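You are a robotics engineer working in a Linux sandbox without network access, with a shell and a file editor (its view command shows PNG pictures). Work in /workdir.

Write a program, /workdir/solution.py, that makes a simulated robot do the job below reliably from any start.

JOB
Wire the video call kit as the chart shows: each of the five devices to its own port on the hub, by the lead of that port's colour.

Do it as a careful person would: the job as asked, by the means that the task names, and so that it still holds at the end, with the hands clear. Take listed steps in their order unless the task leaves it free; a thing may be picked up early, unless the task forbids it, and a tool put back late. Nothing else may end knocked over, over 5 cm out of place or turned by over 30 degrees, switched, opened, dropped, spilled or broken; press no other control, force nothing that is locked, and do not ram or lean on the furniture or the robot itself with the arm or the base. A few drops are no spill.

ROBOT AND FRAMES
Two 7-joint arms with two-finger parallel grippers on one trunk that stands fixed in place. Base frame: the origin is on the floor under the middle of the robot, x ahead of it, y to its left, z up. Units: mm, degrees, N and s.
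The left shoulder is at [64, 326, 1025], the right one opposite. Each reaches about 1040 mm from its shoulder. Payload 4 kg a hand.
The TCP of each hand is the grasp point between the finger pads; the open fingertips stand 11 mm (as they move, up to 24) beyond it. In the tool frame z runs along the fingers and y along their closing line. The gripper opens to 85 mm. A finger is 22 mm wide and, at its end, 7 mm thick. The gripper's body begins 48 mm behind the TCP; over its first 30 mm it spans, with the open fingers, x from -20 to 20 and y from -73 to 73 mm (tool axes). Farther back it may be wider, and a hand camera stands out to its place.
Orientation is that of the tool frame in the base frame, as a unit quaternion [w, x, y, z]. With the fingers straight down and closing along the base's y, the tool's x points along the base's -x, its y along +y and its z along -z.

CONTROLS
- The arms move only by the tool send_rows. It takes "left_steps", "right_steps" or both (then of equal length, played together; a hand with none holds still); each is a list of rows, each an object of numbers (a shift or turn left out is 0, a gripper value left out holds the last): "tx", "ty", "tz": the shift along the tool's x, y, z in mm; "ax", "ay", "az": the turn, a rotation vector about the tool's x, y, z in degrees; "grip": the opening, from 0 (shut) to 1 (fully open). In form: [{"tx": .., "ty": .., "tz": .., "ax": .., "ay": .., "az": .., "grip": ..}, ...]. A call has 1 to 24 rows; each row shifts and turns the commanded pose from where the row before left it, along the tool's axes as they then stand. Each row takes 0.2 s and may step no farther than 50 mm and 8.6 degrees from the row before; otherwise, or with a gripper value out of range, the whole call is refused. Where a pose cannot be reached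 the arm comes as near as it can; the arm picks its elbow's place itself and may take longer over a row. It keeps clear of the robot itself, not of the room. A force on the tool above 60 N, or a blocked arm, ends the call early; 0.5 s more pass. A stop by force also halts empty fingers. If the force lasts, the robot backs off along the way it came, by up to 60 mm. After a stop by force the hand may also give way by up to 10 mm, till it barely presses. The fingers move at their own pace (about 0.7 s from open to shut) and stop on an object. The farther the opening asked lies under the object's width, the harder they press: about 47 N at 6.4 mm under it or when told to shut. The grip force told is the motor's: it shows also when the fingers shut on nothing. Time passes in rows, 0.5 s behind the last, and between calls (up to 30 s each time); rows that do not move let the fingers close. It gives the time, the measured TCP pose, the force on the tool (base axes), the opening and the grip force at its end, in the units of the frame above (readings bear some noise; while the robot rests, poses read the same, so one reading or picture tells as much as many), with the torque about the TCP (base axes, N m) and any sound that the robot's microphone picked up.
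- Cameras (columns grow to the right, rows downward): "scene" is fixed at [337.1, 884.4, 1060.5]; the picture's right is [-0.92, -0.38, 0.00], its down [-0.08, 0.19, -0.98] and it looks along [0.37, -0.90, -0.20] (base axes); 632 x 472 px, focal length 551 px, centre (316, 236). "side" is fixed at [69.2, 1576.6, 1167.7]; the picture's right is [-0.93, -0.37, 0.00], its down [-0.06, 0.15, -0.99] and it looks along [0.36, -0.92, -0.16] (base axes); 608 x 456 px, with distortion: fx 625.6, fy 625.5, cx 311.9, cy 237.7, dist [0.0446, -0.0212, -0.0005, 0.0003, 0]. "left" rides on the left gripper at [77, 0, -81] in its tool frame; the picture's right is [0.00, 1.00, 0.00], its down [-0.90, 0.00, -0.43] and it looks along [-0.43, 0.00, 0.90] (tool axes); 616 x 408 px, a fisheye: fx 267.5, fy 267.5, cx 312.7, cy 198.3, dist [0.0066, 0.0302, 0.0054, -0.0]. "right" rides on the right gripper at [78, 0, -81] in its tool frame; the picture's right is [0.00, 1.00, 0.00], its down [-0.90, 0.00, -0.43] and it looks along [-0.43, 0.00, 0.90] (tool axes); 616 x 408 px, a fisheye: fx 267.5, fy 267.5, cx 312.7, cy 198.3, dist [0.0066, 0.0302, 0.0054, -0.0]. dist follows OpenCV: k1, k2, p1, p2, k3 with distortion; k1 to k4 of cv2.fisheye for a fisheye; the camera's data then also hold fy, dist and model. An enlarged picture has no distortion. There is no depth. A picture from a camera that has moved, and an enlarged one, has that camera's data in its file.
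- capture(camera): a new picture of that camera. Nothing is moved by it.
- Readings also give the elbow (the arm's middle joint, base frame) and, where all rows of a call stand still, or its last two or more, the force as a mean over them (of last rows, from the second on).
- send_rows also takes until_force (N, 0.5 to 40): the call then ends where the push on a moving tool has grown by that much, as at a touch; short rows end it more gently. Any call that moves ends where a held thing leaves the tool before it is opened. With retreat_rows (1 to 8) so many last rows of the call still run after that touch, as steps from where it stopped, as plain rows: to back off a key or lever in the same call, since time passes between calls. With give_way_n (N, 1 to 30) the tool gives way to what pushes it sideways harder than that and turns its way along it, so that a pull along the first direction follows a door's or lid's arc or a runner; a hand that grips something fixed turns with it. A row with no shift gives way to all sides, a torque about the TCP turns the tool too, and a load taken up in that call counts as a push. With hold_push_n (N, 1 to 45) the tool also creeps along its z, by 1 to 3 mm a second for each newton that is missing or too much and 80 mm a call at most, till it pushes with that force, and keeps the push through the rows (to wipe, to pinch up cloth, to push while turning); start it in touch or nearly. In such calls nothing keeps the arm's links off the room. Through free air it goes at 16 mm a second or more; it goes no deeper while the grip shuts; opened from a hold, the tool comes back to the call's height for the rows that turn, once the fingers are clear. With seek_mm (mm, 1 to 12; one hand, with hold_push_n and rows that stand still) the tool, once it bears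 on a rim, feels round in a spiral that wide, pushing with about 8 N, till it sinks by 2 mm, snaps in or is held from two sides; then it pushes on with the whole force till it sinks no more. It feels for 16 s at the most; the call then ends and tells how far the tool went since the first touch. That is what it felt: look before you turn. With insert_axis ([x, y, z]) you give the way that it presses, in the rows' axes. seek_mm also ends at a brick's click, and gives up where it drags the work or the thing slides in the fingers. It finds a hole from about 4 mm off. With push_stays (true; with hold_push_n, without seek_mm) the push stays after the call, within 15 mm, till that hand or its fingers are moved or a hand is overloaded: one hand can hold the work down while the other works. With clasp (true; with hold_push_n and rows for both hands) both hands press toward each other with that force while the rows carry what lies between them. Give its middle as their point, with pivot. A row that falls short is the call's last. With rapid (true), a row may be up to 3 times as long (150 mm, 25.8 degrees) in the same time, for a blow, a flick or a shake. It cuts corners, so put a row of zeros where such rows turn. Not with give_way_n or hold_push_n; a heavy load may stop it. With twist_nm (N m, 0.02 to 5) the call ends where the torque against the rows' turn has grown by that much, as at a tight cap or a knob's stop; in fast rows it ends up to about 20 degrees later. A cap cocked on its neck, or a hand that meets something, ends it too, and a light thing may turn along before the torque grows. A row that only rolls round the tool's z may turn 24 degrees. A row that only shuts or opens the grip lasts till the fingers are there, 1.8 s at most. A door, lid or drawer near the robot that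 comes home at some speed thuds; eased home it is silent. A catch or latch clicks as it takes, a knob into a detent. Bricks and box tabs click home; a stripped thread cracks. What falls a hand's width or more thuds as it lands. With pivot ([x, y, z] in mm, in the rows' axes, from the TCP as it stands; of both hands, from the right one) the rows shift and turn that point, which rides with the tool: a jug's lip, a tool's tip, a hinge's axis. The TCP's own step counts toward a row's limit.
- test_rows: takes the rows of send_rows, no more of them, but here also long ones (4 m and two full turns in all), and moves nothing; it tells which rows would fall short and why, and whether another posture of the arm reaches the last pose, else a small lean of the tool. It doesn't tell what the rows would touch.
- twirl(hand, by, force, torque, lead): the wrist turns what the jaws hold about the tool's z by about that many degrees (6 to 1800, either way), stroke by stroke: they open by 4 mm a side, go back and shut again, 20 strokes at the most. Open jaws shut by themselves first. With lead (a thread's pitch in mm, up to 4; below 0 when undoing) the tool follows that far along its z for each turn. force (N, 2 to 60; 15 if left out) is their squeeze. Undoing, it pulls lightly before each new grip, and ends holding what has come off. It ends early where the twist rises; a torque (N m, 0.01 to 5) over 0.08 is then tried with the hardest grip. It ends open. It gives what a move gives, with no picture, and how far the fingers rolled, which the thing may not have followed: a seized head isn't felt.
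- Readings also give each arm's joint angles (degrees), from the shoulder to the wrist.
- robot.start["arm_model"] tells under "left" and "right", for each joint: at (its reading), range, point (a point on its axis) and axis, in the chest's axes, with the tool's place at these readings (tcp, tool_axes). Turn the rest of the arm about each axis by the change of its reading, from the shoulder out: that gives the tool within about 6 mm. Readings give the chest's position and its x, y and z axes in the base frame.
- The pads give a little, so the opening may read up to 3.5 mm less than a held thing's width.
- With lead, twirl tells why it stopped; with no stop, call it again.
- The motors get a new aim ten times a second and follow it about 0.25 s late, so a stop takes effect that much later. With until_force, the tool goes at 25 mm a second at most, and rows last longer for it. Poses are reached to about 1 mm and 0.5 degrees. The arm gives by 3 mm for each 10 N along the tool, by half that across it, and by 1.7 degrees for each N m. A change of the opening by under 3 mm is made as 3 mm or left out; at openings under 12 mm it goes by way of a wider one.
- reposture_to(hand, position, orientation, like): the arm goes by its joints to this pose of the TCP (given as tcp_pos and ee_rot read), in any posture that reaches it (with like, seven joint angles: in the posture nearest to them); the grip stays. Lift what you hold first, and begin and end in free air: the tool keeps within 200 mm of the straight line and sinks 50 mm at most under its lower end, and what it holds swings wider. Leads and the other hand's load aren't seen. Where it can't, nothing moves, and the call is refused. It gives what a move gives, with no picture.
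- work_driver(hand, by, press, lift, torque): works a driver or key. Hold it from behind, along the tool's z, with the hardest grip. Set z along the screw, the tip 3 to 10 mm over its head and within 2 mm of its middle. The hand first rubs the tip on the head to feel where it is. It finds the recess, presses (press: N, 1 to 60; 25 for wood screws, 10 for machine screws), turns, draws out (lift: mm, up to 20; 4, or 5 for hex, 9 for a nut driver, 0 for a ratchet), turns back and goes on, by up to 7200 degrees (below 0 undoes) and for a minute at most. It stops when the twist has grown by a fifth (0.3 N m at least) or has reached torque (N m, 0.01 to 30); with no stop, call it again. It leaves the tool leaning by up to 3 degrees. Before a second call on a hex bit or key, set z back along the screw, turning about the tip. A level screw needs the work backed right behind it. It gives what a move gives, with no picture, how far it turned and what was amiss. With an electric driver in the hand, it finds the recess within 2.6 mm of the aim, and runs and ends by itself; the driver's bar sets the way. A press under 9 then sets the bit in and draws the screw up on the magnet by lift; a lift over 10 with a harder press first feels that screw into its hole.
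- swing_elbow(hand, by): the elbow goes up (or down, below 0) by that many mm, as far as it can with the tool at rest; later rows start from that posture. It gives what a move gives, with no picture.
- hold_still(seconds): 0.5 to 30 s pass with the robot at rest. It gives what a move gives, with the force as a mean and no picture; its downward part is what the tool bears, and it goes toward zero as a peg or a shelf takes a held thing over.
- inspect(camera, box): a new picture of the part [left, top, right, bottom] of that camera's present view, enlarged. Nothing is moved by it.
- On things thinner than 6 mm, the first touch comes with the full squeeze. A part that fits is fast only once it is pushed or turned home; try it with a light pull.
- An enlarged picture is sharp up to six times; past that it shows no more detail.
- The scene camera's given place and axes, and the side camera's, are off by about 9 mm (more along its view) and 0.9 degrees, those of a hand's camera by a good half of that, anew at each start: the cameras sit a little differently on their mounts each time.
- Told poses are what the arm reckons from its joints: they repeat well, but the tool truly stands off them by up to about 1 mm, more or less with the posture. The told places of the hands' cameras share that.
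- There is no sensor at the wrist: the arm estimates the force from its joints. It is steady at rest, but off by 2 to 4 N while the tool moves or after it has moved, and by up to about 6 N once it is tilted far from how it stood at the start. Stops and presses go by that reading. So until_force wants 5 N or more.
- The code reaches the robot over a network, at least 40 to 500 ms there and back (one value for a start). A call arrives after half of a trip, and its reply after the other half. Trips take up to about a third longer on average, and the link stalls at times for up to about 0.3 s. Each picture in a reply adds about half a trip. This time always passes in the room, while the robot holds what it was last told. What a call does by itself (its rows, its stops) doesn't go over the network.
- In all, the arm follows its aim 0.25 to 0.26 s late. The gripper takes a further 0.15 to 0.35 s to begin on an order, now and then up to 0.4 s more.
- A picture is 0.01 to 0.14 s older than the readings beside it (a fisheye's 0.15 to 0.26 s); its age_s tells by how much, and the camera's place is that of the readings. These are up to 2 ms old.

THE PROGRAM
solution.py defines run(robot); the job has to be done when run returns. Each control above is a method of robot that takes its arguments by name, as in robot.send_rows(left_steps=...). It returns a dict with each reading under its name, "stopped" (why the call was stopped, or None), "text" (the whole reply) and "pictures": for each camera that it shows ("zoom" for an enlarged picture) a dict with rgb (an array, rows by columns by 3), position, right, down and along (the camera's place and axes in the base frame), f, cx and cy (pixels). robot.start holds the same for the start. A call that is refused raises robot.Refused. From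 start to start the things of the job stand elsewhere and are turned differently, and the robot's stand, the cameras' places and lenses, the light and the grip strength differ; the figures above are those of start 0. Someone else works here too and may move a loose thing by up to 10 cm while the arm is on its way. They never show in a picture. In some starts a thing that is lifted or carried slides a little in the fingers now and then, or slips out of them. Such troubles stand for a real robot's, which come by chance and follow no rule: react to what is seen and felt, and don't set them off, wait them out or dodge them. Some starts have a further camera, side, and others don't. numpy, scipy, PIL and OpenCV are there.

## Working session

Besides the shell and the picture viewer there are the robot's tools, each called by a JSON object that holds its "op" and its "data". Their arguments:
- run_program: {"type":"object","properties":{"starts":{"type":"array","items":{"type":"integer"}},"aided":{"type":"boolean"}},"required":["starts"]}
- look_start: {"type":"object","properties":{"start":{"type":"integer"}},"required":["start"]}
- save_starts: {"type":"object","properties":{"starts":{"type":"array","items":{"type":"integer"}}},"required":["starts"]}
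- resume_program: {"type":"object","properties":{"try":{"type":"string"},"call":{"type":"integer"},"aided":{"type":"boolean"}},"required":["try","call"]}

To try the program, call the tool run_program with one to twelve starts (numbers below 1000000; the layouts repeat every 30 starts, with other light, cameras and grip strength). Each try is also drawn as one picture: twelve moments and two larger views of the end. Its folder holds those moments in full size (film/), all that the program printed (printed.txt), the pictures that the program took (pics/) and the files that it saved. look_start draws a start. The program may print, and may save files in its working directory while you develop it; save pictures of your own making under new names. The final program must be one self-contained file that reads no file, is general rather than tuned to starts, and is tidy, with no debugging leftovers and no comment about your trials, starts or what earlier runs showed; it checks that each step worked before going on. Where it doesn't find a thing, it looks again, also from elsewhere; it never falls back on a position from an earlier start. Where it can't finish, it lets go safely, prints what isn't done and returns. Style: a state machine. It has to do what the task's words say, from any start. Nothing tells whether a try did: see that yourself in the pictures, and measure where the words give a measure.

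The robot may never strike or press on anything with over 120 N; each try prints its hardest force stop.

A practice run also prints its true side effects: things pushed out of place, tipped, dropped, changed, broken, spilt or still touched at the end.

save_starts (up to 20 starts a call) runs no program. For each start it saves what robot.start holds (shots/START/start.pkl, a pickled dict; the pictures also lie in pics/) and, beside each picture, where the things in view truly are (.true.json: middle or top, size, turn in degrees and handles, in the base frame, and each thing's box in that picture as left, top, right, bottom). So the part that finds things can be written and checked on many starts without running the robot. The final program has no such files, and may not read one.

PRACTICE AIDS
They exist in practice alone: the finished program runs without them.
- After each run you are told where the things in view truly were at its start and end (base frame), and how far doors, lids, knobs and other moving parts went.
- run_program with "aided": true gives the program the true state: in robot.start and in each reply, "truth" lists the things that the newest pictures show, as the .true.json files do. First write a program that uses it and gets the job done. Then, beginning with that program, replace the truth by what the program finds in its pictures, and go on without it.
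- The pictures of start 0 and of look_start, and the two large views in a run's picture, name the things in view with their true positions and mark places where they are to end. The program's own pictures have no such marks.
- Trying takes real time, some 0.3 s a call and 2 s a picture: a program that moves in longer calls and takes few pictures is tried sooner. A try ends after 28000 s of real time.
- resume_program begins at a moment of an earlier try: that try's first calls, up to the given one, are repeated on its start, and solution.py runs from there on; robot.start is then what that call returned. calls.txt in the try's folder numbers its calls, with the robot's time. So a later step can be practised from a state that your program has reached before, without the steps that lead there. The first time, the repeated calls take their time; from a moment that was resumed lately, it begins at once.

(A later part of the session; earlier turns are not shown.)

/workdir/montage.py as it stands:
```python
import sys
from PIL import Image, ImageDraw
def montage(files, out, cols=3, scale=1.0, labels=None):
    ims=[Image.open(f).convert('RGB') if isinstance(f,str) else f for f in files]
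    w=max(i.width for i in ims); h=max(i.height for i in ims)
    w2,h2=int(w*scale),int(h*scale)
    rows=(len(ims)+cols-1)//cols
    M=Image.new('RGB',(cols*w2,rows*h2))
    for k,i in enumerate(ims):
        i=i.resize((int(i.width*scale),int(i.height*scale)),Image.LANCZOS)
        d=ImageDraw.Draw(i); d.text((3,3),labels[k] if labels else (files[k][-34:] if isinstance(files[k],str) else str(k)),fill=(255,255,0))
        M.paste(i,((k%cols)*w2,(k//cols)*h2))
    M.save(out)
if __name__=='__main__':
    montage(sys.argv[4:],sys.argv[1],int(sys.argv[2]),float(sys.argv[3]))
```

View /workdir/tmp/ortho.png

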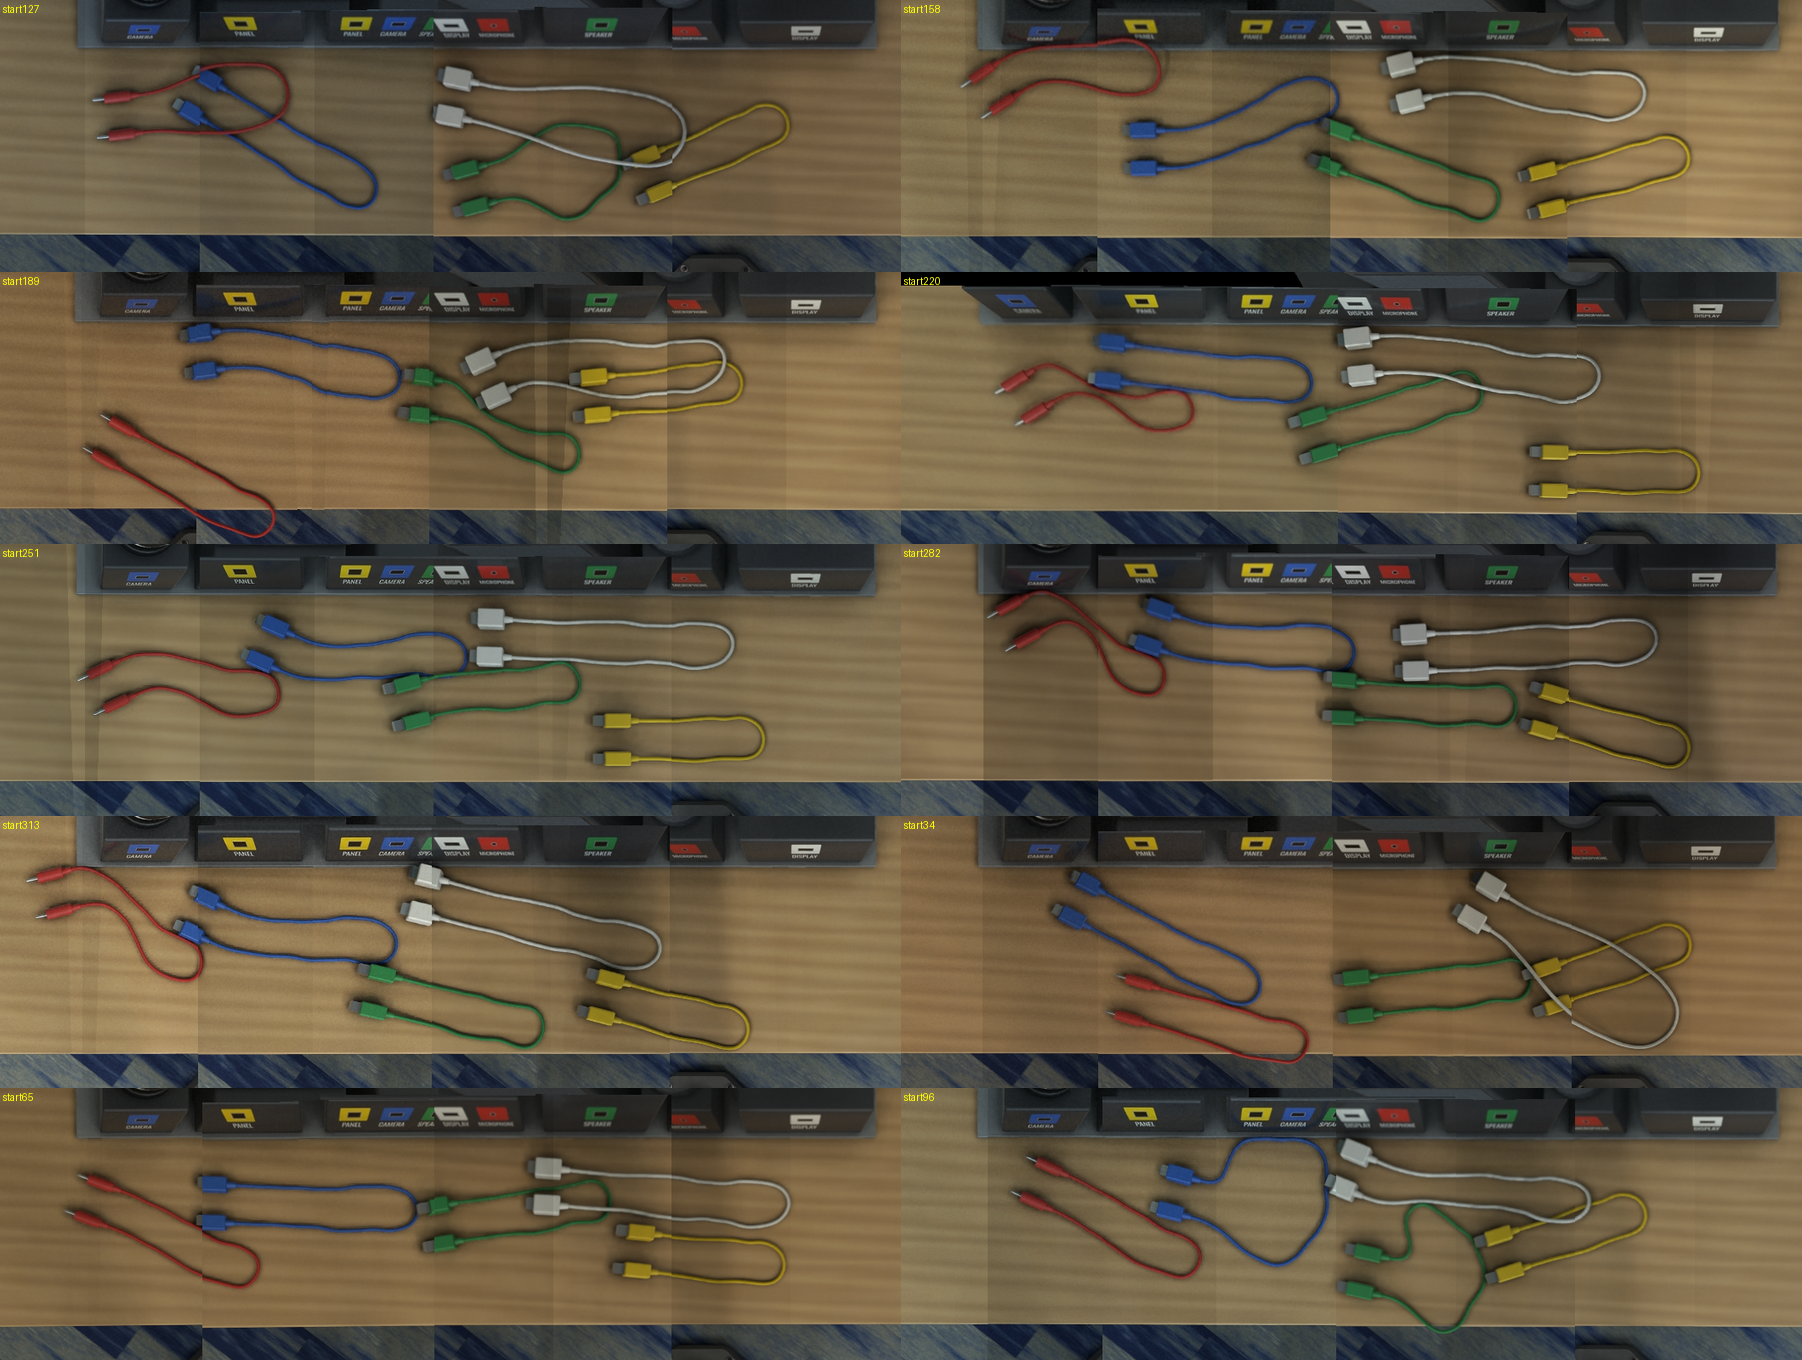

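```bash
cd /workdir && ls runs/013_start0/pics | grep zoom.png | tr '\n' ' '; python3 montage.py tmp/m.png 3 0.6 $(ls runs/013_start0/pics/*zoom.png | sed -n '1p;2p;6p;7p;11p;12p'); grep -E "SEEK" runs/013_start0/log.txt | cut -c1-200 | head -16; grep -h "time" runs/013_start0/log.txt | head -3; sed -n 1,30p runs/012_start34/log.txt | cut -c1-180
```

```text
021_zoom.png 026_zoom.png 031_zoom.png 036_zoom.png 041_zoom.png 062_zoom.png 067_zoom.png 072_zoom.png 077_zoom.png 082_zoom.png 099_zoom.png 104_zoom.png 108_zoom.png 113_zoom.png 117_zoom.png    49 SEEK red 0 0 at [18.9 -1.2  1.4] nose 14 F [-2.5  1.3  1.3] dt 6.2 stopped in row 2 (left hand): it sank and bears again, or is held from two sides; the commanded pose is now the measured one ["
   66 SEEK red 3 0 at [16.7 -0.9  1.9] nose 14 F [-1.5  0.9 -0.8] dt 4.0 stopped in row 2 (left hand): it sank and bears again, or is held from two sides; the commanded pose is now the measured one ["
  109 SEEK red 0 3 at [14.6 -2.6  2.5] nose 14 F [-7.7  5.4  5.1] dt 18.0 None ["left joints allow a turn about the tool's z of: [40.0, -320.0]", 'the left tool went since the first touch: [3.5, -1.5,
  147 SEEK red 0 -3 at [15.6 -1.5  2.4] nose 14 F [-2.3  0.7 -1. ] dt 14.5 stopped in row 2 (left hand): it sank and bears again, or is held from two sides; the commanded pose is now the measured one 
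  194 SEEK red -3 3 at [12.7 -1.4  2.3] nose 14 F [ -5.6 -10.8   9.4] dt 17.8 None ["left joints allow a turn about the tool's z of: [30.0, -320.0]", 'the left tool went since the first touch: [1.2, 0
  258 SEEK blue 0 0 at [ 9.  -0.4  3.4] nose 9 F [-1.3  1.2 -1.6] dt 11.8 stopped in row 2 (left hand): it sank and bears again, or is held from two sides; the commanded pose is now the measured one [
  298 SEEK blue 3 0 at [ 9.5 -0.8  6.2] nose 9 F [-8.2 -1.2  0.7] dt 17.6 None ["left joints allow a turn about the tool's z of: [40.0, -350.0]", 'the left tool went since the first touch: [5.6, -3.4,
  342 SEEK blue 0 3 at [10.8 -2.1  8.5] nose 9 F [-11.4  12.6   8.1] dt 17.6 None ["left joints allow a turn about the tool's z of: [30.0, -340.0]", 'the left tool went since the first touch: [4.5, -4
  386 SEEK blue 0 -3 at [ 9.2 -4.2 -2.6] nose 9 F [-14.7  -1.3  -3.8] dt 18.0 None ["left joints allow a turn about the tool's z of: [30.0, -340.0]", 'the left tool went since the first touch: [0.6, 5
  409 SEEK blue -3 3 at [15.3 -1.3 11.9] nose 9 F [-4.6  2.1  1.2] dt 8.2 stopped in row 2 (left hand): it sank and bears again, or is held from two sides; the commanded pose is now the measured one [
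  459 SEEK green 0 0 at [14.3 -0.8  1.5] nose 13 F [-2.4  1.3  0.2] dt 4.6 stopped in row 2 (left hand): it sank and bears again, or is held from two sides; the commanded pose is now the measured one 
  477 SEEK green 3 0 at [10.5 -0.7  2.1] nose 13 F [-1.   0.3 -0.2] dt 5.5 stopped in row 2 (left hand): it sank and bears again, or is held from two sides; the commanded pose is now the measured one 
  501 SEEK green 0 3 at [ 9.4 -0.   3.1] nose 13 F [-2.8  1.4 -1.4] dt 8.6 stopped in row 2 (left hand): it sank and bears again, or is held from two sides; the commanded pose is now the measured one 
  525 SEEK green 0 -3 at [ 9.2 -0.7  4.5] nose 13 F [-1.5 -0.1  0. ] dt 7.7 stopped in row 2 (left hand): it sank and bears again, or is held from two sides; the commanded pose is now the measured one
  542 SEEK green -3 3 at [ 9.6 -1.1  5.9] nose 13 F [-2.3  0.6 -0.2] dt 4.7 stopped in row 2 (left hand): it sank and bears again, or is held from two sides; the commanded pose is now the measured one
   49 time: 43.5
stopped in row 2 (left hand): it sank and bears again, or is held from two sides; the commanded pose is now the measured one ['stopped', 'text', 'time', 'left_tcp_pos', 'left_ee_rot', 'left_ft_force', 'left_mean force', 'left_moment', 'left_grip_width', 'left_grip_force', 'left_joint angles', 'left_elbow', 'right_tcp_pos', 'right_ee_rot', 'right_ft_force', 'right_mean force', 'right_moment', 'right_grip_width', 'right_grip_force', 'right_joint angles', 'right_elbow', "left joints allow a turn about the tool's z of", 'the left tool went since the first touch', 'chest position', 'chest axes', 'heard', 'stopped in row 2 (left hand)', 'truth', 'pictures']
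    7   . jump r [ 450.2 -479.8 1050.2] err [0.2 0.2 0.2] 0.2 F [ 0.9 -0.3 -0.6] w 85.2 t 10.6 J [ -86   32  -92  100 -144  -68  -13]  
    9   . jump l [ 449.7  480.1 1049.4] err [-0.3  0.1 -0.6] 0.3 F [ 0.8  0.4 -0.3] w 85.2 t 13.6 J [-86  33 -93 100  37  69 167]  
   11   . jump l [556.2 499.7 925.1] err [-0.4  0.1 -0.3] 0.4 F [ 0.8  0.1 -0.4] w 85.2 t 16.2 J [-72  44 -72 111  65  36 148]  
   14   pic 0 scan l
   16   . jump l [556.5 259.2 925.3] err [-0.1 -0.4 -0.1] 0.3 F [ 0.7 -0.2  1.8] w 85.2 t 21.2 J [-37  42 -76 117  82  51  99]  
   19   pic 1 scan l
   21   . jump l [ 449.8  480.2 1050.3] err [-0.2  0.2  0.3] 0.4 F [ 1.  -0.4  0.8] w 85.2 t 26.9 J [-84  39 -99 100  44  74 159]  
   25   . jump r [557.9  20.2 925.8] err [ 0.  -0.2  0.2] 0.2 F [ 0.4 -2.3 -0.5] w 85.2 t 32.2 J [  13   48  -60   90 -104  -67  -94]  
   27   pic 2 scan r
   29   . jump r [ 557.5 -220.   925.3] err [-0.4 -0.4 -0.3] 0.2 F [-0.1  1.2  1.3] w 85.2 t 36.6 J [-29  40 -71 115 -99 -51 -85]  
   32   pic 3 scan r
   35   . jump r [ 450.2 -480.2 1049.7] err [ 0.2 -0.2 -0.3] 0.3 F [ 2.5 -0.3  0. ] w 85.2 t 42.8 J [ -85   32  -92  100 -144  -69  -13]  
   35 adjust 13 [0.83, -0.2, -0.56, 0.59, -0.19, -0.36, -0.81, 0.25, 0.57, 0.29, -0.34, -0.36, -0.09, -0.01] rms 0.06
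   39   . jump l [582.5 161.5 864.3] err [-0.  -0.4 -0.2] 0.1 F [ 0.9 -0.2  1.2] w 85.2 t 49.1 J [-11  52 -60 124 118  63  56]  
   40   pic 4 early l
   40 early [array([705. , 251.2, 781.4]), array([705. , 207.1, 781.3])] [470.8 162.  868. ]
   42   pic 5 calib l
   42 late  [array([705. , 251.1, 781.4]), array([705. , 207. , 781.3])] [470.9 162.1 868. ]
   44   . jump l [624.8  81.4 905. ] err [-0.2 -0.5  0.1] 0.4 F [ 0.  -1.4  1.2] w 85.2 t 54.5 J [ 15  56 -52  71  72  85  63]  
   45   pic 6 early l
   45 early [array([705. , 253.6, 779.8]), array([705. , 209. , 779.6])] [548.8   6.1 936.5]
   47   pic 7 calib l
   47 late  [array([705. , 253.7, 779.6]), array([705. , 209. , 779.5])] [548.8   6.3 936.6]
   51   . jump l [645.9 245.5 901.6] err [-0.4 -0.2 -0.1] 0.2 F [ 1.4  0.4 -0.9] w 85.2 t 62.2 J [-42  64 -71  82  31  52 158]  
   53   pic 8 calib l
   64   . jump l [636.  261.  897.3] err [-0.2 -0.4 -0.3] 0.2 F [ 2.1  1.6 -0.7] w 85.2 t 80.4 J [ -40   53  -55   89   11   40 -153]  
   66   pic 9 calib l
   75   . jump l [633.4 113.7 913.8] err [-0.4 -0.2 -0. ] 0.1 F [-0.5 -0.5  1.6] w 85.2 t 96.7 J [  9  57 -56  67  68  88 119]  
   77   pic 10 calib l
   79   . jump l [628.6 369.6 908.4] err [-0.3 -0.3 -0.1] 0.2 F [ 0.8  0.1 -0.1] w 85.2 t 101.6 J [-41  47 -64  95  60  52 139]  
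```

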